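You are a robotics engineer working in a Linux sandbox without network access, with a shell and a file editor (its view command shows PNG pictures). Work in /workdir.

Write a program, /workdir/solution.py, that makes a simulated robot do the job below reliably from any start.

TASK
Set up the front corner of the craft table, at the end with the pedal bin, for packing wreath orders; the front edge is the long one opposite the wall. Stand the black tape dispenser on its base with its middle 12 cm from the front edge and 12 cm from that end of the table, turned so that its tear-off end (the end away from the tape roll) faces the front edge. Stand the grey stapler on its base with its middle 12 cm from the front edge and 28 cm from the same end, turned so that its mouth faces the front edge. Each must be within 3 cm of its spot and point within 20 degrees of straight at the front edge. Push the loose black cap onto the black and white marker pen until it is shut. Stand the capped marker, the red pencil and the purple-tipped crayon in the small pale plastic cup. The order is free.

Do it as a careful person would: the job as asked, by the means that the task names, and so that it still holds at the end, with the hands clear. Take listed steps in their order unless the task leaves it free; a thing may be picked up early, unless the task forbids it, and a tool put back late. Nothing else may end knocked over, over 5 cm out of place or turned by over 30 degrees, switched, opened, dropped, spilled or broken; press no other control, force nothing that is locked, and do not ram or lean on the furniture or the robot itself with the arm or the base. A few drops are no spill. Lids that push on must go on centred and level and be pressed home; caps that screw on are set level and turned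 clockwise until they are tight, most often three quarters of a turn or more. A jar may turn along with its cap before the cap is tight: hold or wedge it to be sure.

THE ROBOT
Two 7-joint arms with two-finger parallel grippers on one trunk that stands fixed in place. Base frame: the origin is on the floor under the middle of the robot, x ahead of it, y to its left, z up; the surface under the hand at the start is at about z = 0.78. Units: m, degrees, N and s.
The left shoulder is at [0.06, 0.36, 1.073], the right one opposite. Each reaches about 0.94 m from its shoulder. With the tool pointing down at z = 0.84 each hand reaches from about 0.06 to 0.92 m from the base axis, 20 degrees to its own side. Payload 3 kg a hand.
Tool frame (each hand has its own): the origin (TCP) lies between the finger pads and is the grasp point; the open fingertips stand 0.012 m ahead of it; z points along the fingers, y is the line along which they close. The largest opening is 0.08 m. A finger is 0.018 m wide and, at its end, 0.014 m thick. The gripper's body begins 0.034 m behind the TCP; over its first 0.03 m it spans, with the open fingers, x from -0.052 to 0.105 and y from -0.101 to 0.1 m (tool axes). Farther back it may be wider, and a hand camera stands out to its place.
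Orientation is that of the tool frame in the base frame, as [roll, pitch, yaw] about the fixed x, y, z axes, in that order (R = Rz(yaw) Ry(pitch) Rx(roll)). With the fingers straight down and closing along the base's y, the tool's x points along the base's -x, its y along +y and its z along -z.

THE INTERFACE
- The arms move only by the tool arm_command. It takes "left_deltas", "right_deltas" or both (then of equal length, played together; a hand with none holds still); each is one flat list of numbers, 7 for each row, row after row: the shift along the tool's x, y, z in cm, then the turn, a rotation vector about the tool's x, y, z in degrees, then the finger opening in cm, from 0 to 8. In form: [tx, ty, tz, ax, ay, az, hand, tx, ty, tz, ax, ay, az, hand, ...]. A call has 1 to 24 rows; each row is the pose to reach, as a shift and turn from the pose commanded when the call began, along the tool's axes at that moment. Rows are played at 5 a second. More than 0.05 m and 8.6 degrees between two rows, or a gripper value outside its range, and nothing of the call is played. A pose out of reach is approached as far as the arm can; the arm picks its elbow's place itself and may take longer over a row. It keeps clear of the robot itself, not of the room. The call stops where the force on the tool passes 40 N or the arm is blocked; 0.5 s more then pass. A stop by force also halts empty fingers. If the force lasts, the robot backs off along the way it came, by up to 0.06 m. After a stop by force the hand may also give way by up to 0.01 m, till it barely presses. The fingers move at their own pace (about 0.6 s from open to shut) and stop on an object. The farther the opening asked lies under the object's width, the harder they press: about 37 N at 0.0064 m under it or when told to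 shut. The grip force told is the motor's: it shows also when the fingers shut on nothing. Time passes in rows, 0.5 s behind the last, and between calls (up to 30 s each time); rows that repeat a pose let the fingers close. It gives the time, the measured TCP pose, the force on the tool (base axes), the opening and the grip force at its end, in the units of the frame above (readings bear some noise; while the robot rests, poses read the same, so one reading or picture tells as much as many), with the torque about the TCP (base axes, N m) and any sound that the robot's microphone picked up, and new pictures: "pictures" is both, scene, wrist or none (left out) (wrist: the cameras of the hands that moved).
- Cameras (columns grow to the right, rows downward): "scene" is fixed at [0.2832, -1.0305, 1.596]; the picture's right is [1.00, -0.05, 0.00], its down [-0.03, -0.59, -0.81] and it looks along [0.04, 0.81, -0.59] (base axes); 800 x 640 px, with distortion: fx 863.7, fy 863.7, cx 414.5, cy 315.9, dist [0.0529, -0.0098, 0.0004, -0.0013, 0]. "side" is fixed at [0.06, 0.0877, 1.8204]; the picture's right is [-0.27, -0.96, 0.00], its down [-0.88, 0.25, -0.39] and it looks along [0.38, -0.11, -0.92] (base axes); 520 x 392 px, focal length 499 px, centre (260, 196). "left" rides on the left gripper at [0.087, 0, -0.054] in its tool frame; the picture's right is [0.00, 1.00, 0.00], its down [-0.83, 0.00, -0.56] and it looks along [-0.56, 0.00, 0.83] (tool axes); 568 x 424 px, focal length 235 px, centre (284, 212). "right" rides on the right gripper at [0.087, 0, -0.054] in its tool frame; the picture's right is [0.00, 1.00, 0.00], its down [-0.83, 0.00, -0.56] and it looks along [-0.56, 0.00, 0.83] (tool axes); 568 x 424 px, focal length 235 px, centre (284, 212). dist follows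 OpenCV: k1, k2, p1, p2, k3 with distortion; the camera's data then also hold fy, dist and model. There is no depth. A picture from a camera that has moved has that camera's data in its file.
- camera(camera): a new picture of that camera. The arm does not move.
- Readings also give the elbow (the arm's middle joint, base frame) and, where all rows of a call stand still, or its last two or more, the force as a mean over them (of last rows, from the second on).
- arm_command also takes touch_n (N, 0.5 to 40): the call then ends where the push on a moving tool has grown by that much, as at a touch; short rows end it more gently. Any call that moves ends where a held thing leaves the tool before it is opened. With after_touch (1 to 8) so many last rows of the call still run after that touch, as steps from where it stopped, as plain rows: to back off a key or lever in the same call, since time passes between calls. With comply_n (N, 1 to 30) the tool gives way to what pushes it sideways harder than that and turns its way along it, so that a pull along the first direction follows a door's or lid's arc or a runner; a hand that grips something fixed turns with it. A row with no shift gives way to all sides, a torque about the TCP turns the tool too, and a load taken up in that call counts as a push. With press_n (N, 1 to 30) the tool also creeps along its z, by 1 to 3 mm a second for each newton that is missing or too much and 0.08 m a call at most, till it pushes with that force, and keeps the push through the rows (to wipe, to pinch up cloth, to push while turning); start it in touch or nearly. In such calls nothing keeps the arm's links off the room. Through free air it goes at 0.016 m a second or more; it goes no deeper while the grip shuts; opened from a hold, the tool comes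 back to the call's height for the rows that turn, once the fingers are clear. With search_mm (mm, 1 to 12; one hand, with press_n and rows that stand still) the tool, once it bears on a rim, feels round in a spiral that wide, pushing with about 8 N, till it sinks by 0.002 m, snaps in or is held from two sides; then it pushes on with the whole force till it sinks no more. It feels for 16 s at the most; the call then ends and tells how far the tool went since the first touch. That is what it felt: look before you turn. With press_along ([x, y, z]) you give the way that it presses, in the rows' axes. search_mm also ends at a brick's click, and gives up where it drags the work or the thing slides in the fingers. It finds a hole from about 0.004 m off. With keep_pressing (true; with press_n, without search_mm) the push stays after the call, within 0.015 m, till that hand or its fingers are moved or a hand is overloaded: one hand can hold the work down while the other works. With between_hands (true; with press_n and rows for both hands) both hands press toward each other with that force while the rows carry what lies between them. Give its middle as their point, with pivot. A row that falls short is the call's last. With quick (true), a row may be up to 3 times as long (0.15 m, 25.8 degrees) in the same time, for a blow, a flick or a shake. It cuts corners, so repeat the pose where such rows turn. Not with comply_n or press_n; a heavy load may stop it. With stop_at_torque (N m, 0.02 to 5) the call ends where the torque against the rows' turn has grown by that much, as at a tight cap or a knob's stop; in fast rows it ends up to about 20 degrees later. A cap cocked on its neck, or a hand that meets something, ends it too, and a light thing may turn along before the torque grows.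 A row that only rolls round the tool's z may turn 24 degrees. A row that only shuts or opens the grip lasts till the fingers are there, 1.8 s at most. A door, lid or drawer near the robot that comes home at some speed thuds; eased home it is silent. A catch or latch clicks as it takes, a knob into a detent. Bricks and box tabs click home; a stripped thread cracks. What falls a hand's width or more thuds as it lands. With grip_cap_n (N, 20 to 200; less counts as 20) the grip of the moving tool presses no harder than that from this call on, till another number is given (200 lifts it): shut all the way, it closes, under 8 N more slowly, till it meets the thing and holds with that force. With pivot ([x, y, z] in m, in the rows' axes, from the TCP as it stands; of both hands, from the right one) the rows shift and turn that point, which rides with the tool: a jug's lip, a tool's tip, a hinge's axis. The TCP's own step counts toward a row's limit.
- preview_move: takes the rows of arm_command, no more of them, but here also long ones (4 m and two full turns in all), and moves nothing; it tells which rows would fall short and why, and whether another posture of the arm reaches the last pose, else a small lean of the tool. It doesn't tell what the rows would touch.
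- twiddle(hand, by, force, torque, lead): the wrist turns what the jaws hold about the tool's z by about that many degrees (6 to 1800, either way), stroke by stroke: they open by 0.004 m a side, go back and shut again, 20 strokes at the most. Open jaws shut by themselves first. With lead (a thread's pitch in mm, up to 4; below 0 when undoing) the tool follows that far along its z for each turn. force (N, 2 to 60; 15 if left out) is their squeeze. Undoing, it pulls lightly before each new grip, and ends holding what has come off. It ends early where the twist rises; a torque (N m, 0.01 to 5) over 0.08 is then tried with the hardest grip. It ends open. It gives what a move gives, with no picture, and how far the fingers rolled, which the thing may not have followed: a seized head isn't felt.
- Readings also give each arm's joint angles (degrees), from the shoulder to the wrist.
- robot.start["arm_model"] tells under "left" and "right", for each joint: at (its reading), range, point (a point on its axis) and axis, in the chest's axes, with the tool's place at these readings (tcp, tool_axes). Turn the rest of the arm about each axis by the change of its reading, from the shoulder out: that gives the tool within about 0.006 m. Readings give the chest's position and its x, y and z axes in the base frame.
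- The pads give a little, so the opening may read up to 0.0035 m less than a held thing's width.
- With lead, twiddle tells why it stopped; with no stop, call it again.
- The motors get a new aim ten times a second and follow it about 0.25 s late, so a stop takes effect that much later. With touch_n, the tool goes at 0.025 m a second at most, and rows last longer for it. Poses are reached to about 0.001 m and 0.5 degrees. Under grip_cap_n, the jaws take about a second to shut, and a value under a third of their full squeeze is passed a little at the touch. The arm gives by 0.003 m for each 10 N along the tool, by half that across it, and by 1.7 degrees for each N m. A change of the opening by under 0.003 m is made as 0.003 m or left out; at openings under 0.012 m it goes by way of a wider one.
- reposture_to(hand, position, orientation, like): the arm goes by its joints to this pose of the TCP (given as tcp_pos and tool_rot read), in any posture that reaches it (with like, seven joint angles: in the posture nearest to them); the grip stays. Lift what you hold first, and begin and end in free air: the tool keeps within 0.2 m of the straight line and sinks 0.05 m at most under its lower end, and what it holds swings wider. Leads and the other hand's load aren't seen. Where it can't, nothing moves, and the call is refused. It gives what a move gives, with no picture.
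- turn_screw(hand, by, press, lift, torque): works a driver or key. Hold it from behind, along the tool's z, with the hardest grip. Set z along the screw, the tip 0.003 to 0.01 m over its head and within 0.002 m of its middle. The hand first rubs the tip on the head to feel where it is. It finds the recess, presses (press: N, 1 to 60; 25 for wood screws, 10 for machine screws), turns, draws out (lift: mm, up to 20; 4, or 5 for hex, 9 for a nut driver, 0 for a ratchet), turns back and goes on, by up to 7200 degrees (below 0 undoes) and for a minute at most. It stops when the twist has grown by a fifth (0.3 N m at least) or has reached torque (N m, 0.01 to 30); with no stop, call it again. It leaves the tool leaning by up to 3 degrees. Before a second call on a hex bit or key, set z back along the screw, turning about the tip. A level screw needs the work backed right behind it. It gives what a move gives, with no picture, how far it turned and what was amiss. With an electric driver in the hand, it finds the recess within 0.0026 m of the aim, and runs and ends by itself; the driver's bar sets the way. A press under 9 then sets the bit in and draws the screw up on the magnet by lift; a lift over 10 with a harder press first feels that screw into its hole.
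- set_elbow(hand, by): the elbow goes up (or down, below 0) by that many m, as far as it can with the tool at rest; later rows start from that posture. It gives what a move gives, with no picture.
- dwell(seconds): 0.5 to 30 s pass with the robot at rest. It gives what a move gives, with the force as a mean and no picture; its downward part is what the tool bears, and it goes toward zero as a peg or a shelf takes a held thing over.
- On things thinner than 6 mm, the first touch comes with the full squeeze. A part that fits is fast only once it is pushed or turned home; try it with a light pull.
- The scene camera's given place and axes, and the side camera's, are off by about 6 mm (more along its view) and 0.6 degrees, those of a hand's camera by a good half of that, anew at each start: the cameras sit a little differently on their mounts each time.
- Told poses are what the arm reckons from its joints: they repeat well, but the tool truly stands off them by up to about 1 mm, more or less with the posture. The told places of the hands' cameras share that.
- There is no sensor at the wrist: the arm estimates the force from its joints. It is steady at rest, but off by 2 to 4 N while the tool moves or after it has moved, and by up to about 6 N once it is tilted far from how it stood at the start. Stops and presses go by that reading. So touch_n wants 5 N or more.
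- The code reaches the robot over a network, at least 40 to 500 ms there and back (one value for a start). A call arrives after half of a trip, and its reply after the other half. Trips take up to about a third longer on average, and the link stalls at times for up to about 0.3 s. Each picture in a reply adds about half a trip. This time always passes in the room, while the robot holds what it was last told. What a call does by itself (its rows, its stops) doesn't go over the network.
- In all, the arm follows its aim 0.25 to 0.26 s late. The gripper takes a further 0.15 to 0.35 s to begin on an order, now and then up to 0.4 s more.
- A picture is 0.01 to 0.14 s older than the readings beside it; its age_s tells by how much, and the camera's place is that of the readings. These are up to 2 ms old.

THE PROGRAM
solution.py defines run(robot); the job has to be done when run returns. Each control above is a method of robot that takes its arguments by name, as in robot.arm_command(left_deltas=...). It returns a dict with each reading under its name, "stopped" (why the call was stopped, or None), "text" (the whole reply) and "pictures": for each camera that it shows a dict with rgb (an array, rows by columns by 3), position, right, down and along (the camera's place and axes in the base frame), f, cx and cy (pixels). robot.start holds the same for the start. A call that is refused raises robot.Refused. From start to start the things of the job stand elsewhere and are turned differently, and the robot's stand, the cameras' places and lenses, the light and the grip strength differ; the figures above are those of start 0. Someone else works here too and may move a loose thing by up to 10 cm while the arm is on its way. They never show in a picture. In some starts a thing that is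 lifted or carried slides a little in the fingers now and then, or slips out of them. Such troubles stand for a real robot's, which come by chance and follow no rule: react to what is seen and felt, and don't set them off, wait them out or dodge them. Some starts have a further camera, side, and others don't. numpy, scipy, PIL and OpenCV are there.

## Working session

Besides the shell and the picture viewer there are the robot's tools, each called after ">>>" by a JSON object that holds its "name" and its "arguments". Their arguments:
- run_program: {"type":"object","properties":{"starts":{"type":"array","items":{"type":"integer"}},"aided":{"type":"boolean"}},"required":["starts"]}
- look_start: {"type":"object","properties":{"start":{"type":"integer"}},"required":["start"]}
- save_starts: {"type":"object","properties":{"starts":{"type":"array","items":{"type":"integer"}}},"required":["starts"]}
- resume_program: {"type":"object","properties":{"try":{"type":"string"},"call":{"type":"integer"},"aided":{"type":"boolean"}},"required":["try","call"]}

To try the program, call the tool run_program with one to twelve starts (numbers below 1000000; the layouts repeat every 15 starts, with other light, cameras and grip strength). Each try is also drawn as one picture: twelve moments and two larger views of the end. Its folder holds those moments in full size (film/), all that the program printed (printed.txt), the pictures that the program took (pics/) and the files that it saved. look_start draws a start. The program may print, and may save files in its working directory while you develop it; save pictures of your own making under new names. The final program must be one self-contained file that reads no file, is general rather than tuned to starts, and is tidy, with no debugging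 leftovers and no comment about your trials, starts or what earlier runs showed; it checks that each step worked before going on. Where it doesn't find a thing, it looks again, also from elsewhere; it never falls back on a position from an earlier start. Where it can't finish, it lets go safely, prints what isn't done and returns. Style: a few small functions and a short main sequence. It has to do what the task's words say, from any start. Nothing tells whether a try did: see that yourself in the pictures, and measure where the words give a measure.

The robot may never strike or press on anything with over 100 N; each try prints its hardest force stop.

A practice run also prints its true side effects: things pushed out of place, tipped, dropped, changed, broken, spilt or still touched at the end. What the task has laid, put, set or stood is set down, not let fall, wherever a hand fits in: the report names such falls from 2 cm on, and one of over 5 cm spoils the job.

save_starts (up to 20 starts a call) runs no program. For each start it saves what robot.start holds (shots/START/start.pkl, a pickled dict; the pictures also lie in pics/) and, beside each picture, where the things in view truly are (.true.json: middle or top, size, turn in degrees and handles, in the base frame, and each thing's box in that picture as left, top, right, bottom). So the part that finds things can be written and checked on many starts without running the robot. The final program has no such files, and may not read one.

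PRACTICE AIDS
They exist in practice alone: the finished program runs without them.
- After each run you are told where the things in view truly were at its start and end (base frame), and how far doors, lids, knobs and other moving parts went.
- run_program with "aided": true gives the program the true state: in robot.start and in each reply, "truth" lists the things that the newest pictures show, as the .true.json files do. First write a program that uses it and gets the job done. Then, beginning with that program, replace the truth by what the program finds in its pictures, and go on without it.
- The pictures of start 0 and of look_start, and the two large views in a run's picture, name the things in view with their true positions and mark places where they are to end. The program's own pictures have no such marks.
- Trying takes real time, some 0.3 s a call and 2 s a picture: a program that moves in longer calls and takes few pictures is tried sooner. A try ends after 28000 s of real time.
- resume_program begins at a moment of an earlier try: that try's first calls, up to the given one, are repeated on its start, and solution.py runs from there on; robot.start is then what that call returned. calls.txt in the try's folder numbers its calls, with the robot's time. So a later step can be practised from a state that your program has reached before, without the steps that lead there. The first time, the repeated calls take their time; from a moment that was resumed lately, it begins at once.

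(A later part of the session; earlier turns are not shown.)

```bash
cd /workdir && cat src/20_vision.py src/30_reach.py
```

```text
# Height of a resting shape's origin, and of what shows of it from above.
REST = dict(dispenser=0, stapler=0, marker=0.009, cap=0.0225, pencil=0.0037, crayon=0.004, cup=0)
TOP = dict(dispenser=0.055, stapler=0.045, marker=0.009, cap=0.04, pencil=0.004, crayon=0.004, cup=0.06)
REST['capped marker'] = TOP['capped marker'] = REST['marker']
UPRIGHT = dict(cup=UP, cap=-UP)
# The edges of a finger's black pad that the hand's camera sees, in mm; y counts from the pad's face.
PAD_OUTLINE = [(8.1, 0.9, 10.5), (8.1, 9.9, 10.5), (8.1, 10, -3.6), (-11.4, 10, -3.6), (-11.4, 2, -3.6)]


def resting(name, x, y, heading, table_z):
    return Place(np.array([x, y, table_z + REST[name]]), UPRIGHT.get(name, level(heading)))


# ---------------------------------------------------------------- seeing

SURE, LIKELY, EXPECTED = 0.75, 0.62, 0.5      # matches; the last will do where a thing is expected


def above(value, edge, softness):
    return 0.5 + 0.5 * np.tanh((value - edge) / (2 * softness))


def colour_maps(rgb):
    """How much each pixel looks like each colour, judged against the table's wood in the same picture."""
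    logs = np.log(cv2.GaussianBlur(rgb.astype(np.float32), (0, 0), 0.7) + 6)
    light, warm = logs.mean(2), logs[..., 0] - logs[..., 2]
    green = logs[..., 1] - (logs[..., 0] + logs[..., 2]) / 2
    wood = (warm > 0.4) & (abs(green - 0.04) < 0.1) & (light > 3.8)
    if wood.sum() < 500:
        raise Setback('no table in the picture')
    wood &= warm > np.percentile(warm[wood], 85) - 0.15        # the floor's wood is duller
    warm, green = warm - np.median(warm[wood]), green - np.median(green[wood])
    light -= np.median(light[wood])
    wood = ((abs(warm) < 0.2) & (abs(green) < 0.06) & (light > -0.7)).astype(np.float32)
    light -= cv2.GaussianBlur(light * wood, (0, 0), 20) / (cv2.GaussianBlur(wood, (0, 0), 20) + 1e-3)
    plain = above(green, -0.11, 0.02) * above(-green, -0.04, 0.015)
    neutral = above(-warm, 0.25, 0.05) * plain
    black = above(-light - 0.3 * np.minimum(warm, 0), 0.5, 0.08) * above(green, -0.15, 0.03)
    wood = above(warm, -0.17, 0.05) * above(-abs(green), -0.05, 0.012) * (1 - black)
    return dict(
        black=black, gloss=np.maximum(black, above(-warm, 0.3, 0.05) * plain), wood=wood, glow=warm + light / 2,
        flat=np.maximum(wood, plain * above(-warm, 0, 0.05) * (cv2.erode(light, np.ones((5, 5))) < 0.15)),
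        white=neutral * above(light, -0.05, 0.08),
        grey=above(-warm, 0.42, 0.05) * plain * (1 - black),
        metal=above(-warm, 0.15, 0.05) * above(green, -0.13, 0.02),
        tape=above(green, 0.04, 0.012) * above(warm, -0.4, 0.05) * (1 - black),
        red=above(-green, 0.14, 0.035) * above(warm, 0, 0.06) * above(-light, 0.1, 0.07),
        pink=above(-green, 0.06, 0.02) * above(warm, -0.3, 0.06) * above(light, -0.3, 0.07),
        purple=above(-green, 0.1, 0.025) * above(-warm, 0.18, 0.05),
        pale=above(-warm, 0.12, 0.04) * plain * above(light, -0.55, 0.08),
        rim=neutral * above(light - cv2.GaussianBlur(light, (0, 0), 3), 0.04, 0.04),
        hollow=neutral * above(-light, -0.1, 0.08))


def paint(outlines, size, margin):
    """Label picture: 1.. for the convex outlines in order, and the next number for a margin round them."""
    labels = np.zeros(size, np.uint8)
    for number, outline in enumerate(outlines, 1):
        cv2.fillConvexPoly(labels, cv2.convexHull(np.round(outline * 16).astype(np.int32)), number, shift=4)
    if margin:
        grown = cv2.dilate(labels, cv2.getStructuringElement(cv2.MORPH_ELLIPSE, (2 * margin + 1,) * 2))
        labels[(labels == 0) & (grown > 0)] = len(outlines) + 1
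    return labels


def part_weights(shape, areas):
    """Small parts count for more than their area; the margin counts for a third."""
    weights = np.sqrt(areas[:-1]) * [colour != 'any' for colour, _ in shape]
    return np.append(weights / (weights.sum() + 1e-9) * 2 / 3, 1 / 3)


def climb(score, steps, halvings=4):
    """Pattern search from zero. Gives the best score and its arguments."""
    at = np.zeros(len(steps))
    best = score(at)
    for size in 0.5 ** np.arange(halvings + 1):
        for _ in range(10):
            before = best
            for move in size * np.vstack([np.diag(steps), -np.diag(steps)]):
                value = score(at + move)
                if value > best:
                    best, at = value, at + move
            if best == before:
                break
    return best, at


class View:
    """A hand camera's picture, in which shapes are looked for."""
    ZOOM = 2

    def __init__(self, picture, shift):
        self.origin = picture['position'] + shift
        self.axes = np.array([picture['right'], picture['down'], picture['along']])
        self.focal = picture['f'] * self.ZOOM
        self.centre = np.array([picture['cx'], picture['cy']]) * self.ZOOM - 0.5
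        self.maps = {colour: cv2.resize(values, None, fx=self.ZOOM, fy=self.ZOOM)
                     for colour, values in colour_maps(picture['rgb']).items()}
        self.size = self.maps['wood'].shape
        self.shades = cv2.resize(cv2.GaussianBlur(np.sqrt(picture['rgb'], dtype=np.float32), (0, 0), 0.6), self.size[::-1])
        self.clear = np.ones(self.size, np.float32)

    def screen(self, solids):
        """Leave out of account what these convex point sets hide."""
        self.clear[self.covered(solids, 10)] = 0

    def project(self, points):
        seen = (points - self.origin) @ self.axes.T
        return self.centre + self.focal * seen[..., :2] / np.maximum(seen[..., 2:], 0.01)

    def covered(self, solids, margin):
        """The pixels that these convex point sets cover, with a margin."""
        return paint([self.project(points) for points in solids], self.size, margin) > 0

    def layers(self, shape):
        """The map that each part of a shape, and last its margin, should light up."""
        own = tuple(sorted({colour for colour, _ in shape} - {'any', 'gloss'}))
        if own not in self.maps:
            self.maps[own] = (self.maps['wood'] + 1 - np.max([self.maps[colour] for colour in own], 0)) / 2
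        return [self.maps.get(colour, self.clear) for colour, _ in shape] + [self.maps[own]]

    def match(self, shape, place):
        """From 0 to 1, how well the picture shows this shape at this place. Hidden parts count as doubtful."""
        outlines = [self.project(placed(points, place)) for _, points in shape]
        corners = np.vstack(outlines)
        low, high = np.floor(corners.min(0)).astype(int) - 9, np.ceil(corners.max(0)).astype(int) + 9
        (left, top), (right, bottom) = np.maximum(low, 0), np.minimum(high, self.size[::-1])
        if right <= left or bottom <= top or np.prod(high - low) > 2e6:
            return 0.0
        labels = paint([outline - low for outline in outlines], (high - low)[::-1], 8)
        areas = np.bincount(labels.ravel(), minlength=len(shape) + 2)[1:]
        window = np.s_[top:bottom, left:right]
        labels = labels[top - low[1]:bottom - low[1], left - low[0]:right - low[0]] * (self.clear[window] > 0)
        gains = [(layer[window][labels == number] - 0.35).sum() for number, layer in enumerate(self.layers(shape), 1)]
        means = 0.35 + gains / np.maximum(areas, 1)
        return float(np.exp(part_weights(shape, areas) @ np.log(means + 0.1)) - 0.1)

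    def tracer(self, shape, place):
        """A function that tells, from 0 to 1, how well the edges that a shape shows at a place fit at places close by."""
        solids = sorted((points for _, points in shape), key=lambda points: np.linalg.norm(placed(points, place) - self.origin, axis=1).min())
        hidden, edges = np.uint8(self.clear == 0), []
        for points in solids:
            pixels = self.project(placed(points, place))
            ring = points[cv2.convexHull(np.float32(pixels), returnPoints=False).ravel()]
            for a, b in zip(ring, np.roll(ring, 1, 0)):
                count = int(np.sqrt(np.linalg.norm(b - a) / 0.001)) + 1
                spots = a + np.outer(np.arange(0.5, count), b - a) / count
                seen = self.project(placed(np.vstack([a, b, spots]), place))
                free = map_coordinates(hidden, seen[2:, ::-1].T, order=0, cval=1) == 0
                across = (seen[1] - seen[0])[::-1] * [1, -1]
                edges += [(*spot, *across / np.linalg.norm(across)) for spot in spots[free]]
            hidden |= self.covered([placed(points, place)], 0)
        spots, across = np.split(np.reshape(edges, (-1, 5)), [3], 1)

        def score(place, reach=1.5):
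            pixels = np.float32(self.project(placed(spots, place)) + [reach * across, -reach * across])
            steps = np.linalg.norm(np.diff(cv2.remap(self.shades, pixels, None, cv2.INTER_LINEAR), axis=0), axis=2)
            return float(np.mean(steps / (steps + 1.5)))
        return score if edges else lambda place: 0.0

    def refine(self, shape, place, halvings=4):
        """Slide and turn a shape on the table till it fits best. Gives (match, place)."""
        along = level(azimuth(place.axis))

        def moved(by):
            turn = Rotation.from_rotvec(UP * by[2:].sum())
            return Place(place.origin + by[0] * along + by[1] * np.cross(UP, along), turn.apply(place.axis))
        steps = [0.004, 0.003] + [0.05] * bool(abs(place.axis[2]) < 0.9)
        best, by = climb(lambda by: self.match(shape, moved(by)), steps, halvings)
        return best, moved(by)

    def plan_view(self, layer, xs, ys, z):
        """A map as it would look from straight above if all lay at height z; rows are x, columns y."""
        pixels = self.project(np.stack(np.broadcast_arrays(xs[:, None], ys, z), -1)).astype(np.float32)
        return cv2.remap(layer, pixels[..., 0], pixels[..., 1], cv2.INTER_LINEAR)

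    def search(self, name, bounds, table_z, cell=0.002):
        """The few best resting places of a thing within (x0, x1, y0, y1), as (match, place), the best first."""
        shape, reach = SHAPES[name], int((np.abs(np.vstack([p for _, p in SHAPES[name]])).max() + 0.012) / cell)
        xs, ys = (np.arange(low - reach * cell, high + reach * cell, cell) for low, high in np.reshape(bounds, (2, 2)))
        plans = [self.plan_view(layer * self.clear, xs, ys, table_z + TOP[name]) for layer in self.layers(shape)]
        headings = [0] if name in UPRIGHT else np.arange(0, 360, 5 if name == 'pencil' else 10)
        votes = []
        for heading in headings:
            outlines = [placed(p, resting(name, 0, 0, heading, 0))[:, 1::-1] / cell + reach for _, p in shape]
            labels = paint(outlines, (2 * reach + 1,) * 2, 3)
            areas = np.bincount(labels.ravel(), minlength=len(shape) + 2)[1:]
            votes.append(sum(weight * np.log(0.1 + cv2.matchTemplate(plan, np.float32((labels == number) / area), cv2.TM_CCORR).clip(0))
                             for number, (plan, weight, area) in enumerate(zip(plans, part_weights(shape, areas), areas), 1) if weight))
        best, turn = np.max(votes, 0), np.argmax(votes, 0)
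        found = []
        for _ in range(3):
            i, j = np.unravel_index(best.argmax(), best.shape)
            for flip in (0,) if name in UPRIGHT else (0, 180):
                guess = resting(name, xs[i + reach], ys[j + reach], headings[turn[i, j]] + flip, table_z)
                found.append(self.refine(shape, guess, 2))
            cv2.circle(best, (int(j), int(i)), 15, -9, -1)
        return sorted(found, key=lambda entry: -entry[0])



def camera_shift(pictures, opening):
    """How far a hand's camera sits off its nominal place (tool frame), judged by the outline of the finger pads."""
    light = np.median([np.log(picture['rgb'].mean(2) + 6) for picture in pictures], 0)
    light = cv2.GaussianBlur(light, (0, 0), 0.8)
    outline = np.array(PAD_OUTLINE) / 1000 + [0, opening / 2, 0]
    line = np.vstack([np.linspace(a, b, 12)[2:-2] for a, b in zip(outline, outline[1:])])
    ahead = np.repeat(np.diff(outline, axis=0), 8, 0) / 100
    line, ahead = np.vstack([line, line * [1, -1, 1]]), np.vstack([ahead, ahead * [-1, 1, -1]])

    def pixels(points):
        seen = (points - CAMERA) @ CAMERA_AXES.T
        return pictures[0]['f'] * seen[..., 1::-1] / seen[..., 2:] + [pictures[0]['cy'] - 0.5, pictures[0]['cx'] - 0.5]
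    outward = (pixels(line + ahead) - pixels(line))[:, ::-1] * [-1, 1]
    outward /= np.linalg.norm(outward, axis=1, keepdims=True)
    best = np.zeros(3)
    for step, gap in ((0.0015, 2.5), (0.0005, 1.5), (0.0001, 1)):
        shifts = best + step * np.array(list(product(range(-8, 9), repeat=3)))
        outside, inside = (map_coordinates(light, (pixels(line - shifts[:, None]) + way * gap * outward).T, order=1)
                           for way in (1, -1))
        best = shifts[np.tanh(2 * (outside - inside)).mean(0).argmax()]
    return best


def find_corner(views, table_z, cell=0.003):
    """The table's front corner at the bin's end (the right one, facing the wall), with the way to the wall as axis."""
    xs, ys = np.arange(0, 1.1, cell), np.arange(-0.9, 0.4, cell)
    rises, seen = 0, 0.5
    for view in views:
        mask, glow, wood = (view.plan_view(layer, xs, ys, table_z)
                            for layer in (view.clear, view.maps['glow'], view.maps['wood']))
        mask = cv2.erode(mask, np.ones((5, 5)))
        rises += mask * [np.tanh(10 * np.gradient(glow, axis=axis)) * np.roll(wood, -2, axis) for axis in (0, 1)]
        seen += mask

    def edge(axis, heading, cells):
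        ray = np.zeros((2 * cells + 1,) * 2, np.float32)
        cv2.line(ray, (cells, cells), np.rint(cells + cells * level(heading)[1::-1]).astype(int), 1)
        return cv2.filter2D(rises[axis] / seen, -1, ray / ray.sum(), borderType=cv2.BORDER_CONSTANT).clip(0)
    found = []
    for heading in np.arange(-20.0, 21):
        strength = (edge(0, heading + 90, 120) ** 2 * edge(1, heading, 120) * edge(1, heading, 12)) ** 0.25
        i, j = np.unravel_index(strength.argmax(), strength.shape)
        found.append((strength[i, j], xs[i], ys[j], heading))
    strength, x, y, heading = max(found)
    return strength, Place(np.array([x, y, table_z]), level(heading))


def carve(views, known, xs, ys, table_z):
    """Heights that other things may have: as high as no view sees the table or the mat through that point."""
    votes = [view.clear * np.where((view.maps['flat'] > 0.5) | view.covered(known, 14), np.float32(-9), 1) for view in views]
    heights = np.zeros((len(xs), len(ys)), np.float32)
    for height in np.arange(0.01, 0.095, 0.01):
        heights[sum(view.plan_view(vote, xs, ys, table_z + height) for view, vote in zip(views, votes)) > 1.5] = height
    return cv2.morphologyEx(heights, cv2.MORPH_OPEN, np.ones((7, 7)))


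# ---------------------------------------------------------------- reaching
# A pose is (x, y, z, yaw, pitch). At pitch 0 the fingers point down and the camera stands on the
# side that yaw points to; a positive pitch tips the fingers toward that side.

def tool_axes(poses):
    """Rotation matrices of poses: their columns are the tool's x, y and z."""
    yaw, pitch = np.moveaxis(np.radians(np.asarray(poses, float)[..., 3:]), -1, 0)
    c, s, cp, sp = np.cos(yaw), np.sin(yaw), np.cos(pitch), np.sin(pitch)
    return np.stack([np.stack(axis, -1) for axis in
                     ([cp * c, cp * s, sp], [s, -c, 0 * c], [sp * c, sp * s, -cp])], -1)


def pose_with(point, target, yaw, pitch):
    """The pose that brings a point of the tool frame to a target."""
    return np.array([*(target - tool_axes([0, 0, 0, yaw, pitch]) @ point), yaw, pitch])


def view_pose(target, yaw, tilt, distance):
    """The pose from which the camera looks at a target, tilted from the vertical toward yaw."""
    return pose_with(CAMERA + distance * CAMERA_AXES[2], target, yaw, tilt + 34.2)


def shifted(pose, by):
    return pose + [*by, 0, 0]


def steps_along(way):
    """Poses along a way that lie no farther apart than the arm's rows may."""
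    way = np.array(way)
    way[:, 3] = np.unwrap(way[:, 3], period=360)
    strides = np.diff(way, axis=0)
    lengths = np.maximum(np.linalg.norm(strides[:, :3], axis=1) / 0.035, np.linalg.norm(strides[:, 3:], axis=1) / 7)
    gone = np.cumsum([0, *lengths + 1e-9])
    at = np.linspace(0, gone[-1], int(np.ceil(gone[-1])) + 1)[1:]
    return np.stack([np.interp(at, gone, values) for values in way.T], 1)


class Arm:
    """An arm's kinematics."""

    def __init__(self, start, name):
        model, chest = start['arm_model'][name], np.array(start['chest position'])
        self.side = 1 if name == 'left' else -1
        self.at, self.axes, self.tool = np.array(model['at']), np.array(model['axis']), np.transpose(model['tool_axes'])
        self.points, self.tcp = chest + model['point'], chest + model['tcp']
        self.low, self.high = np.transpose(model['range'])

    def forward(self, joints):
        """Tool positions, tool axes and Jacobians for rows of joint angles."""
        turn, shift, axes, points = np.eye(3)[None].repeat(len(joints), 0), 0, [], []
        for axis, point, angle in zip(self.axes, self.points, np.radians(joints - self.at).T):
            axes.append(turn @ axis)
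            points.append(turn @ point + shift)
            turn = turn @ Rotation.from_rotvec(np.outer(angle, axis)).as_matrix()
            shift = points[-1] - turn @ point
        tcp, axes = turn @ self.tcp + shift, np.stack(axes, 1)
        jacobian = np.concatenate([np.cross(axes, tcp[:, None] - np.stack(points, 1)), 0.3 * axes], 2)
        return tcp, turn @ self.tool, jacobian.transpose(0, 2, 1)

    def polar(self, poses):
        """Poses as (radius, bearing, z, roll, pitch) about the shoulder, the roll within the wrist's range."""
        x, y = (poses[..., :2] - self.points[0, :2]).T
        bearing = np.degrees(np.arctan2(y, x))
        middle = 180 - self.side * np.maximum(45 - abs(poses[..., 4]), 0)
        return np.stack([np.hypot(x, y), bearing, poses[..., 2],
                         middle + wrap(poses[..., 3] - bearing - middle), poses[..., 4]], -1)

    def sweep(self, start, end):
        """Poses along the way that swings round the shoulder from one pose to another."""
        radius, bearing, z, roll, pitch = np.linspace(self.polar(start), self.polar(end), 30).T
        return np.c_[self.points[0, :2] + radius[:, None] * level(bearing)[..., :2], z, bearing + roll, pitch]

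    def solve(self, poses):
        """Joint angles for poses, and the degrees that they keep from the limits (negative: out of reach)."""
        _, bearing, _, roll, _ = self.polar(poses).T
        joints = np.tile([0.0, 10, 0, 130, 0, 40, 0], (len(poses), 1))
        joints[:, 0], joints[:, 6] = -self.side * bearing, self.side * (roll - 180)
        for step in range(60):
            aims = poses * [1, 1, 1, 1, min(1, step / 20)]
            tcp, axes, jacobian = self.forward(joints)
            twist = Rotation.from_matrix(tool_axes(aims) @ axes.transpose(0, 2, 1)).as_rotvec()
            error = np.hstack([aims[:, :3] - tcp, 0.3 * twist])
            ease = -0.3 * ((2 * joints - self.low - self.high) / (self.high - self.low)) ** 7
            ease[:, 2] -= 0.002 * joints[:, 2]
            transposed = jacobian.transpose(0, 2, 1)
            change = np.degrees(ease + (transposed @ np.linalg.solve(
                jacobian @ transposed + 1e-4 * np.eye(6), error[..., None] - jacobian @ ease[..., None]))[..., 0])
            joints = np.clip(joints + change / np.maximum(1, abs(change).max(1, keepdims=True) / 12), self.low, self.high)
        room = np.minimum(joints - self.low, self.high - joints)
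        room[:, 3] = np.minimum(joints[:, 3] - 35, 3 * (self.high[3] - joints[:, 3]))
        return joints, np.where(np.linalg.norm(error, axis=1) < 0.003, room.min(1), -99)
```

```bash
cd /workdir && cat src/40_table.py src/50_hand.py
```

```text
# ---------------------------------------------------------------- the table

CELL = 0.002
XS, YS = np.arange(0, 1.2, CELL), np.arange(-0.9, 0.9, CELL)
SPOTS = dict(dispenser=(0.12, 0.12), stapler=(0.12, 0.28))      # from the front edge, from the bin's end
CUP_FLOOR, CUP_RIM = (0.003, 0.0205), (0.06, 0.025)             # height and inner radius


def cells(points):
    return tuple(np.rint((points[..., k] - axis[0]) / CELL).astype(int).clip(0, len(axis) - 1)
                 for k, axis in enumerate((XS, YS)))


def in_cup(name, cup, foot, rim, end):
    """A pen on its end (0 or 1) in the cup; foot and rim tell where it is at these levels, 1 being at the wall."""
    low, high = (cup.origin + [*(np.array(at) / max(1, np.hypot(*at)) * (radius - WIDTH[name] / 2)), height]
                 for at, (height, radius) in ((foot, CUP_FLOOR), (rim, CUP_RIM)))
    axis = (high - low) / np.linalg.norm(high - low) * (-1) ** end
    return Place(low - ENDS[name][end] * axis, axis)


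def over_rim(name, cup, place):
    """What stands out of the cup of a pen's shape."""
    cut, sign = (cup.origin[2] + CUP_RIM[0] - place.origin[2]) / place.axis[2], np.sign(place.axis[2])
    return [(colour, np.c_[sign * np.maximum(sign * points[:, 0], sign * cut), points[:, 1:]])
            for colour, points in SHAPES[name] if (sign * (points[:, 0] - cut)).max() > 0.003]


class Table:
    """What is known of the table and of the things on it."""

    def __init__(self):
        self.z, self.corner, self.places, self.shut = 0.78, None, {}, False
        self.clutter = np.zeros((len(XS), len(YS)), np.float32)

    def spot(self, inward, along):
        return placed(np.array([inward, along, 0]), self.corner)

    def pens_in_cup(self):
        return [name for name in PENS if name in self.places and abs(self.places[name].axis[2]) > 0.5]

    def solids(self, without=()):
        return [placed(points, place) for name, place in self.places.items() if name not in without
                for _, points in SHAPES[name]]

    def lift(self, points, margin, without=(), floor=-0.003):
        """How far each set of points must rise to keep a margin from the things and to stay over the floor."""
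        heights = self.clutter.copy()
        for name in set(self.places) - set(without):
            cloud = placed(CLOUDS[name], self.places[name])
            np.maximum.at(heights, cells(cloud), cloud[:, 2] - self.z)
        size = 2 * round(margin / CELL) + 1
        heights = cv2.dilate(heights, cv2.getStructuringElement(cv2.MORPH_ELLIPSE, (size, size)))[cells(points)]
        return (self.z + np.where(heights > 0, heights + margin, floor) - points[..., 2]).max(-1)

    def clears(self, points, margin, without=()):
        return self.lift(points, margin, without) < 0

    def off_edges(self, points):
        """How far points lie inside the front edge and the bin's end."""
        return ((points[..., :3] - self.corner.origin) @ np.transpose([self.corner.axis, np.cross(UP, self.corner.axis)])).min(-1)

    def search(self, name, views, near=None):
        """The best (match, place) of a thing that rests on the table, anywhere or within 13 cm of a place."""
        found = []
        for view in views:
            middle, reach = (near.origin[:2], 0.13) if near else (view.origin[:2], np.array([0.25, 0.42]))
            low, high = np.maximum(middle - reach, self.corner.origin[:2] - 0.02), middle + reach
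            if (high - low).min() > 0.01:
                found += view.search(name, np.transpose([low, high]), self.z)
        feet = np.reshape([place.origin for _, place in found], (-1, 1, 3)) * [1, 1, 0] + self.z * UP
        found = [(match + 0.04 * bool(near and near.axis @ place.axis > 0 and name == 'stapler'), place)
                 for (match, place), free in zip(found, self.clears(feet, 0.008, [name])) if free]
        return max(found, key=lambda entry: entry[0], default=(0, None))

    def find(self, name, views):
        """Look for a thing where it was, then round there. Tells whether it was seen."""
        before = self.places[name]
        before = before._replace(origin=np.array([*before.origin[:2], self.z + REST[name]]))
        match, place = max((view.refine(SHAPES[name], before) for view in views), key=lambda entry: entry[0])
        if match < SURE:
            match, place = max((match, place), self.search(name, views, before), key=lambda entry: entry[0])
        seen = match >= (LIKELY if np.linalg.norm(place.origin - before.origin) > 0.012 else EXPECTED)
        if seen:
            if name == 'cup':
                for pen in self.pens_in_cup():
                    self.places[pen] = self.places[pen]._replace(origin=self.places[pen].origin + place.origin - before.origin)
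            self.places[name] = place
        return seen

    def confirm(self, name, view):
        if not self.find(name, [view]):
            raise Setback(f'the {name} is not where it was')

    def find_in_cup(self, name, views):
        """Look for a pen in the cup. Tells whether it was seen there."""
        cup = self.places['cup']

        def match(at, end):
            place = in_cup(name, cup, at[:2], at[2:], end)
            return np.mean(sorted(view.match(over_rim(name, cup, place), place) for view in views)[-2:])
        guesses = [(np.r_[level(rim + turn)[:2], level(rim)[:2]], end)
                   for rim, turn, end in product(range(0, 360, 20), range(0, 360, 60), (0, 1))]
        guess, end = max(guesses, key=lambda entry: match(*entry))
        best, by = climb(lambda by: match(guess + by, end), [0.3, 0.3, 0.15, 0.15], 2)
        if best >= EXPECTED:
            self.places[name] = in_cup(name, cup, *np.split(guess + by, 2), end)
        return best >= EXPECTED

    def locate(self, views):
        strength, corner = find_corner(views, self.z)
        if strength < 0.3:
            raise Setback("the table's corner is not to be seen")
        self.corner = corner

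    def take_stock(self, views):
        """Find the things in views of the whole table."""
        for name in [name for name in self.places if name not in self.pens_in_cup()]:
            if not self.find(name, views):
                del self.places[name]
        wanted = ['dispenser', 'stapler', 'cup', 'pencil', 'crayon']
        for name in wanted + (['capped marker'] if self.shut else ['marker', 'cap']):
            if name not in self.places:
                match, place = self.search(name, views)
                if match >= LIKELY:
                    self.places[name] = place
        self.clutter = carve(views, self.solids(), XS, YS, self.z)

    def goal(self, name):
        return Place(self.spot(*SPOTS[name]), -self.corner.axis)

    def is_done(self, name):
        if name in SPOTS and name in self.places:
            place, goal = self.places[name], self.goal(name)
            return np.linalg.norm(place.origin - goal.origin) < 0.018 and place.axis @ goal.axis > np.cos(np.radians(12))
        return name in self.pens_in_cup()

    def things_at(self, name, place):
        """The other things that a thing would touch at this place."""
        tree = KDTree(placed(CLOUDS[name], place))
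        return [other for other, at in self.places.items() if other != name and tree.query(placed(CLOUDS[other], at))[0].min() < 0.008]

    def free_places(self, name, headings):
        """Places in the table's front part with room for a thing."""
        places = [resting(name, *self.spot(inward, along)[:2], heading, self.z) for inward, along, heading
                  in product(np.arange(0.1, 0.35, 0.04), np.arange(0.2, 0.8, 0.05), headings)
                  if inward > 0.3 or along > 0.38]
        free = self.clears(np.array([placed(CLOUDS[name][::5], place) for place in places]), 0.03, [name])
        return [place for place, room in zip(places, free) if room]


# ---------------------------------------------------------------- the hands

Load = namedtuple('Load', 'name place points')      # a held thing, in the tool frame
BODY_POINTS = filled(BODY, 0.012)
PALM = extruded(100, (18, -34), (18, -50))           # the edge of the body that the camera sees


class Hand(Arm):
    """An arm with its gripper and camera."""

    def __init__(self, robot, name, readings, table):
        super().__init__(robot.start, name)
        self.robot, self.name, self.readings, self.table = robot, name, readings, table
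        self.opening, self.load, self.camera_shift, self.other = 0.08, None, np.zeros(3), None

    def read(self, key):
        return np.array(self.readings[f'{self.name}_{key}'])

    def frame(self):
        return self.read('tcp_pos'), Rotation.from_euler('xyz', self.read('tool_rot'), degrees=True).as_matrix()

    def pose(self):
        tcp, axes = self.frame()
        return np.array([*tcp, azimuth(axes[:, 1]) + 90, np.degrees(np.arctan2(axes[2, 0], -axes[2, 2]))])

    def picture(self):
        return self.robot.camera(camera=self.name)['pictures'][self.name]

    def view(self, picture, frame):
        """A view in which the hand hides no thing by mistake. It also shows how a held pen or cap sits by now."""
        tcp, axes = frame
        view = View(picture, axes @ self.camera_shift)
        view.screen([tcp + PALM @ axes.T])
        if self.load and self.load.name not in SPOTS:
            self.check_load(view)
        screens = fingers(self.read('grip_width')) + ([self.load.points] if self.load else [])
        view.screen([tcp + points @ axes.T for points in screens])
        return view

    def look(self):
        return self.view(self.picture(), self.frame())

    def check_load(self, view):
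        (name, held, _), (tcp, axes) = self.load, self.frame()

        def slid(by):
            turn = Rotation.from_rotvec([0, by[2], 0])
            return Place(tcp + axes @ (turn.apply(held.origin) + [by[0], 0, by[1]]), axes @ turn.apply(held.axis))
        _, by = climb(lambda by: view.match(SHAPES[name], slid(by)), [0.004, 0.002, 0.06])
        self.take(name, slid(by))

    def rows(self, poses):
        tcp, axes = self.frame()
        turns = Rotation.from_matrix(axes.T @ tool_axes(poses)).as_rotvec(degrees=True)
        rows = np.c_[100 * (poses[:, :3] - tcp) @ axes, turns, np.full(len(poses), 100 * self.opening)]
        return {self.name + '_deltas': rows.ravel().tolist()}

    def play(self, poses, **options):
        """One call of the arm. Tells whether it was stopped."""
        self.readings.update(self.robot.arm_command(**self.rows(poses), **options))
        for hand in (self, self.other):
            if hand.load and hand.read('grip_width') < 0.55 * WIDTH[hand.load.name]:
                name, hand.load = hand.load.name, None
                raise Setback(f'the {name} slipped out of the fingers')
        return bool(self.readings['stopped'])

    def follow(self, steps):
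        steps = np.vstack([steps, steps[-1:]])
        for first in range(0, len(steps), 24):
            if self.play(steps[first:first + 24]):
                raise Setback(f'the {self.name} hand was stopped on its way')

    def move(self, *poses):
        """Straight from pose to pose."""
        self.follow(np.vstack([steps_along(ends) for ends in zip([self.pose(), *poses], poses)]))

    def feel(self, pose, force=6):
        """Slowly toward a pose, until something is touched. Gives the distance that was left."""
        way = pose - self.pose()
        way[3] = wrap(way[3])
        steps = np.linspace(pose - way, pose, 2 + int(np.linalg.norm(way[:3]) / 0.002))[1:]
        any(self.play(steps[first:first + 24], touch_n=force) for first in range(0, len(steps), 24))
        return np.linalg.norm(pose[:3] - self.pose()[:3])

    def grip(self, opening):
        self.opening = opening
        if opening:
            self.load = None
        self.readings.update(self.robot.arm_command(**{self.name + '_deltas': [0] * 6 + [100 * opening]}))
        return self.read('grip_width')

    def take(self, name, place):
        """Note that the fingers hold a thing that was at this place; they have drawn it between them."""
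        tcp, axes = self.frame()
        axis = place.axis @ axes * [1, 0, 1]
        place = Place(tcp + axes @ ((place.origin - tcp) @ axes * [1, 0, 1]), axes @ axis / np.linalg.norm(axis))
        self.load = Load(name, Place((place.origin - tcp) @ axes, place.axis @ axes), (placed(CLOUDS[name][::3], place) - tcp) @ axes)
        self.table.places.pop(name, None)

    def load_place(self):
        tcp, axes = self.frame()
        return Place(tcp + axes @ self.load.place.origin, axes @ self.load.place.axis)

    def points_at(self, poses, opening, with_load=False):
        """Points all over the hand at each pose."""
        points = [BODY_POINTS, filled(fingers(opening), 0.006)] + ([self.load.points] if with_load and self.load else [])
        return np.float32(poses[:, None, :3]) + np.float32(np.vstack(points)) @ np.float32(tool_axes(poses).transpose(0, 2, 1))

    def rate(self, plans, opening, without):
        """How good each row of poses is, by the room round the hand and in its joints; -inf if it won't do."""
        poses, back = np.unique(np.reshape(plans, (-1, 5)).round(3), axis=0, return_inverse=True)
        points = self.points_at(poses, opening)
        room = sum(self.table.clears(points, margin, without) * 1 for margin in (0.002, 0.007, 0.016))
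        coarse, near = np.unique(np.round(poses * [50, 50, 50, 1, 1]) / [50, 50, 50, 1, 1], axis=0, return_inverse=True)
        ease = self.solve(coarse)[1][near.ravel()]
        room, ease = (values[back.ravel()].reshape(len(plans), -1).min(1) for values in (room, ease))
        return np.where((room > 0) & (ease > 2), room + np.minimum(ease, 30) / 10, -np.inf)

    def can_follow(self, steps):
        picks = np.unique(np.linspace(0, len(steps) - 1, 24).astype(int))
        return 'every row is in reach' in self.robot.preview_move(**self.rows(steps[picks]))['text']

    def routes(self, goal):
        """Ways to a pose that clear the things on the table. What is held goes the lowest way, and not over an edge."""
        start = self.pose()
        ways = [self.sweep(start, goal)]
        if self.load:
            aside = np.outer(np.sin(np.linspace(0, np.pi, len(ways[0]))), np.cross(UP, level(azimuth(goal - start))))
            ways += [np.c_[np.linspace(start, goal, len(aside))[:, :3] + bulge * aside, ways[0][:, 3:]]
                     for bulge in (0, 0.06, -0.06, 0.12, -0.12)]
        costs = []
        for way in ways:
            lifts = self.table.lift(self.points_at(way, max(self.opening, self.read('grip_width')), True), 0.012, floor=0.012)
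            way[:, 2] += maximum_filter1d(lifts, 9).clip(0)
            costs.append(way[:, 2].mean() + 0.1 * np.linalg.norm(np.diff(way[:, :2], axis=0), axis=1).sum()
                         + (self.load is not None and 3 * (0.1 - self.table.off_edges(way)).clip(0).mean()))
        for way in [ways[k] for k in np.argsort(costs)[:3]] + [shifted(ways[0], more * UP) for more in (0.06, 0.14)]:
            yield np.vstack([steps_along(part) for part in ([start, way[0]], way, [way[-1], goal])])

    def travel(self, goal, *then):
        """Go to a pose, if the arm can follow a clear way there and on through further poses. Tells whether it went."""
        for steps in self.routes(goal):
            if self.can_follow(np.vstack([steps, *map(steps_along, zip([goal, *then], then))])):
                self.follow(steps)
                return True
        return False

    def unwind(self, goal):
        """Rise well clear of the table and take the easiest posture for a pose over the goal."""
        start, goal = (shifted(pose, max(0, self.table.z + 0.3 - pose[2]) * UP) for pose in (self.pose(), goal))
        self.move(start)
        x, y, z, yaw, pitch = goal.tolist()
        self.readings.update(self.robot.reposture_to(
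            hand=self.name, position=[x, y, z], orientation=[180, -pitch, wrap(yaw)], like=self.solve(goal[None])[0][0].tolist()))

    def is_far_from(self, goal):
        """Whether the way to a pose is long, or begins with the elbow askew."""
        change = abs(self.polar(goal) - self.polar(self.pose()))
        return (change > [0.25, 45, 1, 60, 60]).any() or abs(self.read('joint angles')[2]) > 45

    def park(self):
        home = np.array([0.4, 0.52 * self.side, self.table.z + 0.37, 180, 0])
        if not is_near(self.pose(), home):
            self.unwind(home)


Option = namedtuple('Option', 'cost hand poses later aim', defaults=[(), None])


def is_near(pose, other):
    return np.linalg.norm(pose[:3] - other[:3]) < 0.03 and abs(wrap(pose[3:] - other[3:])).max() < 8


def ranked(options, opening, without=()):
    """The options that have room and are in reach, as (score, option), the best first."""
    rated = []
    for hand in sorted({option.hand for option in options}, key=lambda hand: hand.side):
        own = [option for option in options if option.hand is hand]
        effort = abs(hand.polar(np.array([option.poses[0] for option in own])) - hand.polar(hand.pose())) @ [1, 0.01, 1, 0.002, 0.002]
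        scores = hand.rate([[*option.poses, *option.later] for option in own], opening, without)
        rated += zip(scores - effort - [option.cost for option in own], own)
    return sorted((entry for entry in rated if entry[0] > -np.inf), key=lambda entry: -entry[0])


def approach(options, opening, without=()):
    """Take a hand to the first pose of the best option that its arm can follow."""
    best = [option for _, option in ranked(options, opening, without)[:8]]
    for number, option in enumerate(best * 2):
        hand = option.hand
        if not hand.other.load:
            hand.other.park()
        if not hand.load:
            hand.opening = opening
        if number == len(best) or not hand.load and hand.is_far_from(option.poses[0]):
            hand.unwind(option.poses[0])
        if hand.travel(*option.poses):
            return option
    raise NoRoom('no hand has room and reach for it')


def home_in(table, name, options, opening, without=()):
    """Approach a thing, look again from there, and start over if that calls for another approach."""
    for _ in range(4):
        hand = approach(options(), opening, without).hand
        table.confirm(name, hand.look())
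        best = ranked([option for option in options() if option.hand is hand and is_near(option.poses[0], hand.pose())], opening, without)
        if best:
            return best[0][1]
    raise Setback(f'the {name} does not stay in its place')
```

```bash
cd /workdir && cat src/60_steps.py src/90_main.py
```

```text
# ---------------------------------------------------------------- looking round

def look_at(hands, target, yaws, tilt, distance):
    """A view of a target from one of some sides. Gives the view and the side."""
    options = [Option(0, hand, [view_pose(target, yaw, tilt, distance)]) for hand, yaw in product(hands, yaws)]
    option = approach(options, 0.08)
    return option.hand.look(), option.poses[0][3]


def look_from_side(table, hands, name):
    """From the side it shows best which end of a thing is its front."""
    if name not in table.places:
        raise Setback(f'the {name} is not to be seen')
    place = table.places[name]
    yaws = azimuth(place.axis) + np.array([70, 90, 110, 250, 270, 290])
    view, _ = look_at(hands, place.origin + 0.03 * UP, yaws, -50, 0.25)
    table.confirm(name, view)
    place = table.places[name]
    table.places[name] = max((view.refine(SHAPES[name], Place(place.origin, way * place.axis)) for way in (1, -1)),
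                             key=lambda entry: entry[0])[1]


def look_into_cup(table, hands, pens):
    """Find these pens in the cup, from as many sides as it takes; forget those that are not there."""
    views, yaws, missing = [], list(range(0, 360, 30)), pens
    while yaws and (missing or len(views) < 2):
        view, side = look_at(hands, table.places['cup'].origin + 0.08 * UP, yaws, -34, 0.26)
        views.append(view)
        yaws = [yaw for yaw in yaws if abs(wrap(yaw - side)) > 70]
        table.confirm('cup', view)
        if len(views) > 1:
            missing = [name for name in missing if not table.find_in_cup(name, views)]
    for name in missing:
        table.places.pop(name, None)


def overview(table, hands, round_number):
    """Views of the table's front part from three places for each hand; each round takes other places."""
    views, wander = [], 0.04 * level(130 * round_number) * bool(round_number)
    for hand in hands:
        shots = []
        for x, y in ((0.425, 0.28), (0.565, 0.24), (0.705, 0.2)):
            approach([Option(0, hand, [view_pose(np.array([x, y * hand.side, table.z]) + wander, 180, -14, 0.39)])], 0.08)
            shots.append((hand.picture(), hand.frame()))
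        if not hand.camera_shift.any():
            hand.camera_shift = camera_shift([picture for picture, _ in shots], hand.read('grip_width'))
        views += [hand.view(*shot) for shot in shots]
    return views


def feel_table(table, hand):
    """The table's height, by a light touch on a bare spot."""
    poses = [np.array([*place.origin[:2], table.z + 0.05, 180, 0]) for place in table.free_places('cup', [0])]
    hover = approach([Option(0, hand, [pose, shifted(pose, -0.037 * UP)]) for pose in poses], 0.03).poses[0]
    hand.feel(shifted(hover, -0.08 * UP))
    height = hand.pose()[2] - FINGERTIPS
    hand.move(hover)
    return height


def survey(table, hands, round_number):
    """Find the table's corner and height, the first time, and all the things."""
    views = overview(table, hands, round_number)
    if table.corner is None:
        table.locate(views)
        table.take_stock(views)
        table.z = min(feel_table(table, hand) for hand in hands)
        table.locate(views)
    table.take_stock(views)
    if table.pens_in_cup():
        look_into_cup(table, hands, table.pens_in_cup())
        table.take_stock(views)


# ---------------------------------------------------------------- taking and setting down

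HOVER = 0.08
# How things are gripped: the TCP's height over the table, the opening, the pitches, and the holds as
# (place along the thing, turn of the tool against it), the preferred ones first.
Grip = namedtuple('Grip', 'height opening pitches holds')
GRIPS = {
    'dispenser': Grip(0.047, 0.08, (0, -15, 15), [(-0.012, 0), (-0.012, 180)]),
    'stapler': Grip(0.046, 0.07, (0, -15, 15), [(-0.005, 0), (-0.005, 180)]),
    'marker': Grip(0.014, 0.04, (0, 10, 20), [(-0.01, 0), (-0.025, 0), (-0.04, 0)]),
    'cap': Grip(0.038, 0.04, (0,), [(0, turn) for turn in range(0, 360, 30)]),
    'capped marker': Grip(0.014, 0.04, (-10, 0), [(0.045, 0), (0.022, 0), (-0.035, 180)]),
    'crayon': Grip(0, 0.03, (-10,), [(-0.034, 180), (0.03, 0)]),
    'pencil': Grip(0, 0.03, (-10, 0), [(-0.052, 180), (0.052, 0), (-0.025, 180), (0.025, 0)]),
}


def any_grip(name):
    """The grips that will do just to move a thing."""
    grip = GRIPS[name]
    return grip._replace(pitches=(0, 10, -10, 20), holds=list(product({0} | {at for at, _ in grip.holds}, (0, 180))) + grip.holds)


def grasp_options(table, hands, name, grip, goal=None):
    """Ways to take a thing; with a goal, only those that can also set it down there."""
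    def poses(place, station, turn, pitch):
        heading = 0 if name in UPRIGHT else azimuth(place.axis)
        tips = FINGERTIPS * np.cos(np.radians(pitch)) + 0.009 * abs(np.sin(np.radians(pitch)))
        pose = np.array([*(place.origin + station * level(heading))[:2], table.z + max(grip.height, tips), heading + turn, pitch])
        return [shifted(pose, HOVER * UP), pose]
    return [Option(0.5 * order + 0.3 * rank * (name not in UPRIGHT), hand, poses(table.places[name], *hold, pitch),
                   poses(goal, *hold, pitch) if goal else ())
            for hand, (rank, hold), (order, pitch) in product(hands, enumerate(grip.holds), enumerate(grip.pitches))]


def fetch(table, hands, name, grip, goal=None):
    """Take a thing with the hand that suits best. Gives that hand."""
    option = home_in(table, name, lambda: grasp_options(table, hands, name, grip, goal), grip.opening, [name])
    hand, (hover, pose) = option.hand, option.poses
    hand.move(hover, shifted(pose, 0.04 * UP))
    if hand.feel(pose, 8) > 0.004 or abs(hand.grip(0) + 0.001 - WIDTH[name]) > 0.2 * WIDTH[name]:
        hand.grip(grip.opening)
        hand.move(hover)
        raise Setback(f'the fingers missed the {name}')
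    hand.take(name, table.places[name])
    return hand


def pose_holding(hand, point, axis, target, direction, yaw):
    """The pose with this yaw that brings a point and an axis of the tool frame to a target and a direction."""
    pitch = np.arctan2(direction[2], direction @ level(yaw)) + np.arctan2(axis[2], axis[0])
    return pose_with(point, target, yaw, wrap(np.degrees(pitch)))


def set_down(table, hand, goals):
    """Set the held thing down on the table at the best of some (cost, place)."""
    name, held, points = hand.load
    options = []
    for (cost, goal), turn in product(goals, range(0, 360, 30 if name in UPRIGHT else 180)):
        pose = pose_holding(hand, *held, *goal, turn + (0 if name in UPRIGHT else azimuth(goal.axis)))
        excess = max(0, abs(pose[4]) - 60)
        pose = pose_with(held.origin, goal.origin, pose[3], pose[4].clip(-60, 60))
        pose[2] = table.z - (points @ tool_axes(pose)[2]).min()
        if excess < 40:
            options.append(Option(cost + excess / 10, hand, [shifted(pose, 0.018 * UP), pose, shifted(pose, HOVER * UP)], aim=goal))
    option = approach(options, GRIPS[name].opening)
    hand.feel(shifted(option.poses[1], -0.008 * UP))
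    hand.grip(GRIPS[name].opening)
    table.places[name] = option.aim
    hand.move(option.poses[2])
    table.find(name, [hand.look()])


def put_aside(table, hand):
    """Set the held thing down where both hands reach it."""
    places = table.free_places(hand.load.name, (90, 270, 0, 180))
    set_down(table, hand, [(15 * np.linalg.norm(place.origin[:2] - [0.5, 0]) - place.axis[1], place) for place in places])


def move_away(table, hands, names):
    """Put aside the first of these things that a hand can take."""
    for name in names:
        if name in GRIPS and not (name in PENS and table.is_done(name)):
            with suppress(NoRoom):
                return put_aside(table, fetch(table, hands, name, any_grip(name)))
    raise NoRoom('what is in the way cannot be moved')


def obtain(table, hands, name, takers, goal=None):
    """Take a thing for its job with one of the takers; if need be, first move it or what is in the way."""
    if name not in table.places:
        raise Setback(f'the {name} is not to be seen')
    with suppress(NoRoom):
        return fetch(table, takers, name, GRIPS[name], goal)
    if any(hand.load for hand in hands):
        raise NoRoom(f'no free hand can take the {name}')
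    options = grasp_options(table, hands, name, any_grip(name))
    move_away(table, hands, [other for other in (name, *table.places) if ranked(options, GRIPS[name].opening, [name, other])])
    return fetch(table, takers, name, GRIPS[name], goal)


# ---------------------------------------------------------------- the jobs

def stand_on_spot(table, hands, name):
    goal = table.goal(name)
    for other in table.things_at(name, goal):
        move_away(table, hands, [other])
    look_from_side(table, hands, name)
    set_down(table, obtain(table, hands, name, hands, goal), [(0, goal)])
    look_from_side(table, hands, name)
    if not table.is_done(name):
        raise Setback(f'the {name} is off its spot')


def meeting_pose(hand, point, gap=0):
    """The pose that holds the marker's nib at a point, slanting up to the right, or the cap's mouth a gap before it."""
    name, held, _ = hand.load
    way = (level(270) + UP) / np.sqrt(2)
    return pose_holding(hand, held.origin + ENDS[name][1] * held.axis, held.axis, point + gap * way, hand.side * way, 270)


def push_cap_on(holder, pusher, point):
    """One try from where both hands stand ready. Tells whether the cap snapped on."""
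    for hand in (holder, pusher):
        hand.look()
    holder.move(meeting_pose(holder, point))
    far, near, home = (meeting_pose(pusher, point, gap) for gap in (0.04, 0.008, -0.031))
    pusher.move(far, near)
    pusher.feel(home)
    if 'snap' not in pusher.readings['text']:
        pusher.play(np.array([pusher.pose()] * 10), press_n=26, search_mm=5, press_along=pusher.load.place.axis.tolist())
    if 'snap' in pusher.readings['text']:
        return True
    pusher.move(near, far)
    return False


def shut_marker(table, hands):
    """The left hand holds the marker and the right one pushes the cap on; it then carries both."""
    holder, pusher = hands
    if 'cap' not in table.places or not ranked(grasp_options(table, [pusher], 'cap', GRIPS['cap']), 0.04, ['cap']):
        put_aside(table, obtain(table, hands, 'cap', hands))
    obtain(table, hands, 'marker', [holder])
    points = [np.array([table.spot(inward, 0)[0], y, table.z + height])
              for inward, y, height in product((0.15, 0.2, 0.25), (0, 0.06, -0.06), (0.14, 0.17, 0.2, 0.28))]
    poses = [meeting_pose(holder, point) for point in points]
    point = approach([Option(10 * pose[2], holder, [shifted(pose, [0, 0.14, 0]), pose], aim=point)
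                      for pose, point in zip(poses, points)], 0.04).aim
    obtain(table, hands, 'cap', [pusher])
    approach([Option(0, pusher, [meeting_pose(pusher, point, gap) for gap in (0.04, -0.031)])], 0.04)
    holder.move(meeting_pose(holder, point))
    if not any(push_cap_on(holder, pusher, point) for _ in range(3)):
        raise Setback('the cap does not snap on')
    table.shut, cap = True, pusher.load_place()
    holder.grip(0.04)
    pusher.take('capped marker', Place(cap.origin + 0.0525 * cap.axis, -cap.axis))
    holder.move(shifted(holder.pose(), -0.06 * holder.frame()[1][:, 2]))


def cup_options(table, hand, name, held):
    """Ways to stand a held pen in the cup, each through the widest gap that its slant allows."""
    cup, radius = table.places['cup'].origin, WIDTH[name] / 2
    foot, top = sorted((held.origin + end * held.axis for end in ENDS[name]), key=np.linalg.norm)[::-1]
    spots = cup + np.array([[0, 0, 0], *(size * level(turn) for size in (0.008, 0.014, 0.017) for turn in range(0, 360, 15))])
    options = []
    for yaw, lean in product(range(0, 360, 15), (-15, -8, 0, 8, 15)):
        slant = UP + np.tan(np.radians(lean)) * level(yaw)
        lines = spots[:, None] + 0.03 * UP + (np.arange(0.003, 0.13, 0.0057)[:, None] - 0.03) * slant
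        off = np.linalg.norm((lines - cup)[..., :2], axis=2)
        gaps = [CUP_FLOOR[1] + 0.003 - off[:, 0], CUP_RIM[1] - off[:, 10]]
        for other in table.pens_in_cup():
            core = table.places[other].origin + np.linspace(*ENDS[other], 40)[:, None] * table.places[other].axis
            gaps.append(np.linalg.norm(lines[:, :, None] - core, axis=3).min((1, 2)) - WIDTH[other] / 2)
        room = np.min(gaps, 0) - radius
        pose = pose_holding(hand, foot, top - foot, lines[room.argmax(), 0], slant, yaw)
        over, (_, aside, back) = shifted(pose, 0.085 * slant), -tool_axes(pose).T
        if room.max() > -0.001 and abs(pose[4]) < 95:
            cost = -400 * min(room.max(), 0.006) + 6 * slant[1] * (name == 'capped marker')
            options += [Option(cost, hand, [over * [1, 1, 1, 1, 0.7] + [*(0.1 * back * [1, 1, 0] + way * aside), 0, 0], over, pose, shifted(pose, 0.06 * back)])
                        for way in (0.08, -0.08)]
    return options


def lower_into_cup(table, hand):
    name = hand.load.name
    start, over, pose, away = home_in(table, 'cup', lambda: cup_options(table, hand, *hand.load[:2]), WIDTH[name] + 0.008).poses
    hand.move(start, over, (3 * over + pose) / 4)
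    if hand.feel(pose + (pose - over) / 8) > 0.022:
        hand.move(over, start)
        raise Setback(f'the {name} does not reach the bottom of the cup')
    table.places[name] = hand.load_place()
    hand.grip(WIDTH[name] + 0.01)
    hand.move(away)


def stand_in_cup(table, hands, name):
    if 'cup' not in table.places:
        raise Setback('the cup is not to be seen')
    if name == 'capped marker' and not table.shut:
        shut_marker(table, hands)
    else:
        station, turn = GRIPS[name].holds[0]
        held = Place(np.array([-abs(station), 0, 0.009]), level(turn))
        obtain(table, hands, name, [hand for hand in hands if ranked(cup_options(table, hand, name, held), WIDTH[name] + 0.008)])
    lower_into_cup(table, next(hand for hand in hands if hand.load))
    look_into_cup(table, hands, table.pens_in_cup())
    if not table.is_done(name):
        raise Setback(f'the {name} is not to be seen in the cup')


JOBS = {'dispenser': stand_on_spot, 'capped marker': stand_in_cup, 'stapler': stand_on_spot,
        'crayon': stand_in_cup, 'pencil': stand_in_cup}


ROUNDS = 14


def let_go(table, robot, hands):
    """Set down whatever is still held, and take the hands out of the way."""
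    for hand in hands[::-1]:
        try:
            if hand.load:
                put_aside(table, hand)
            hand.park()
        except (Setback, robot.Refused) as trouble:
            print(f'While clearing the {hand.name} hand: {trouble}')


def run(robot):
    table, readings = Table(), dict(robot.start)
    hands = left, right = [Hand(robot, name, readings, table) for name in ('left', 'right')]
    left.other, right.other = right, left
    failures = dict.fromkeys([None, *JOBS], 0)
    for round_number in range(ROUNDS):
        name = None
        try:
            survey(table, hands, round_number)
            to_do = [name for name in JOBS if not table.is_done(name) and failures[name] < 5]
            if not to_do:
                break
            for name in sorted(to_do, key=lambda name: failures[name] // 2):
                JOBS[name](table, hands, name)
        except (Setback, robot.Refused) as trouble:
            print(f'Setback: {trouble}')
            failures[name] += 1
            let_go(table, robot, hands)
    let_go(table, robot, hands)
    not_done = [name for name in JOBS if not table.is_done(name)]
    print('Not done: ' + ', '.join(not_done) if not_done else 'All is in its place.')
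```

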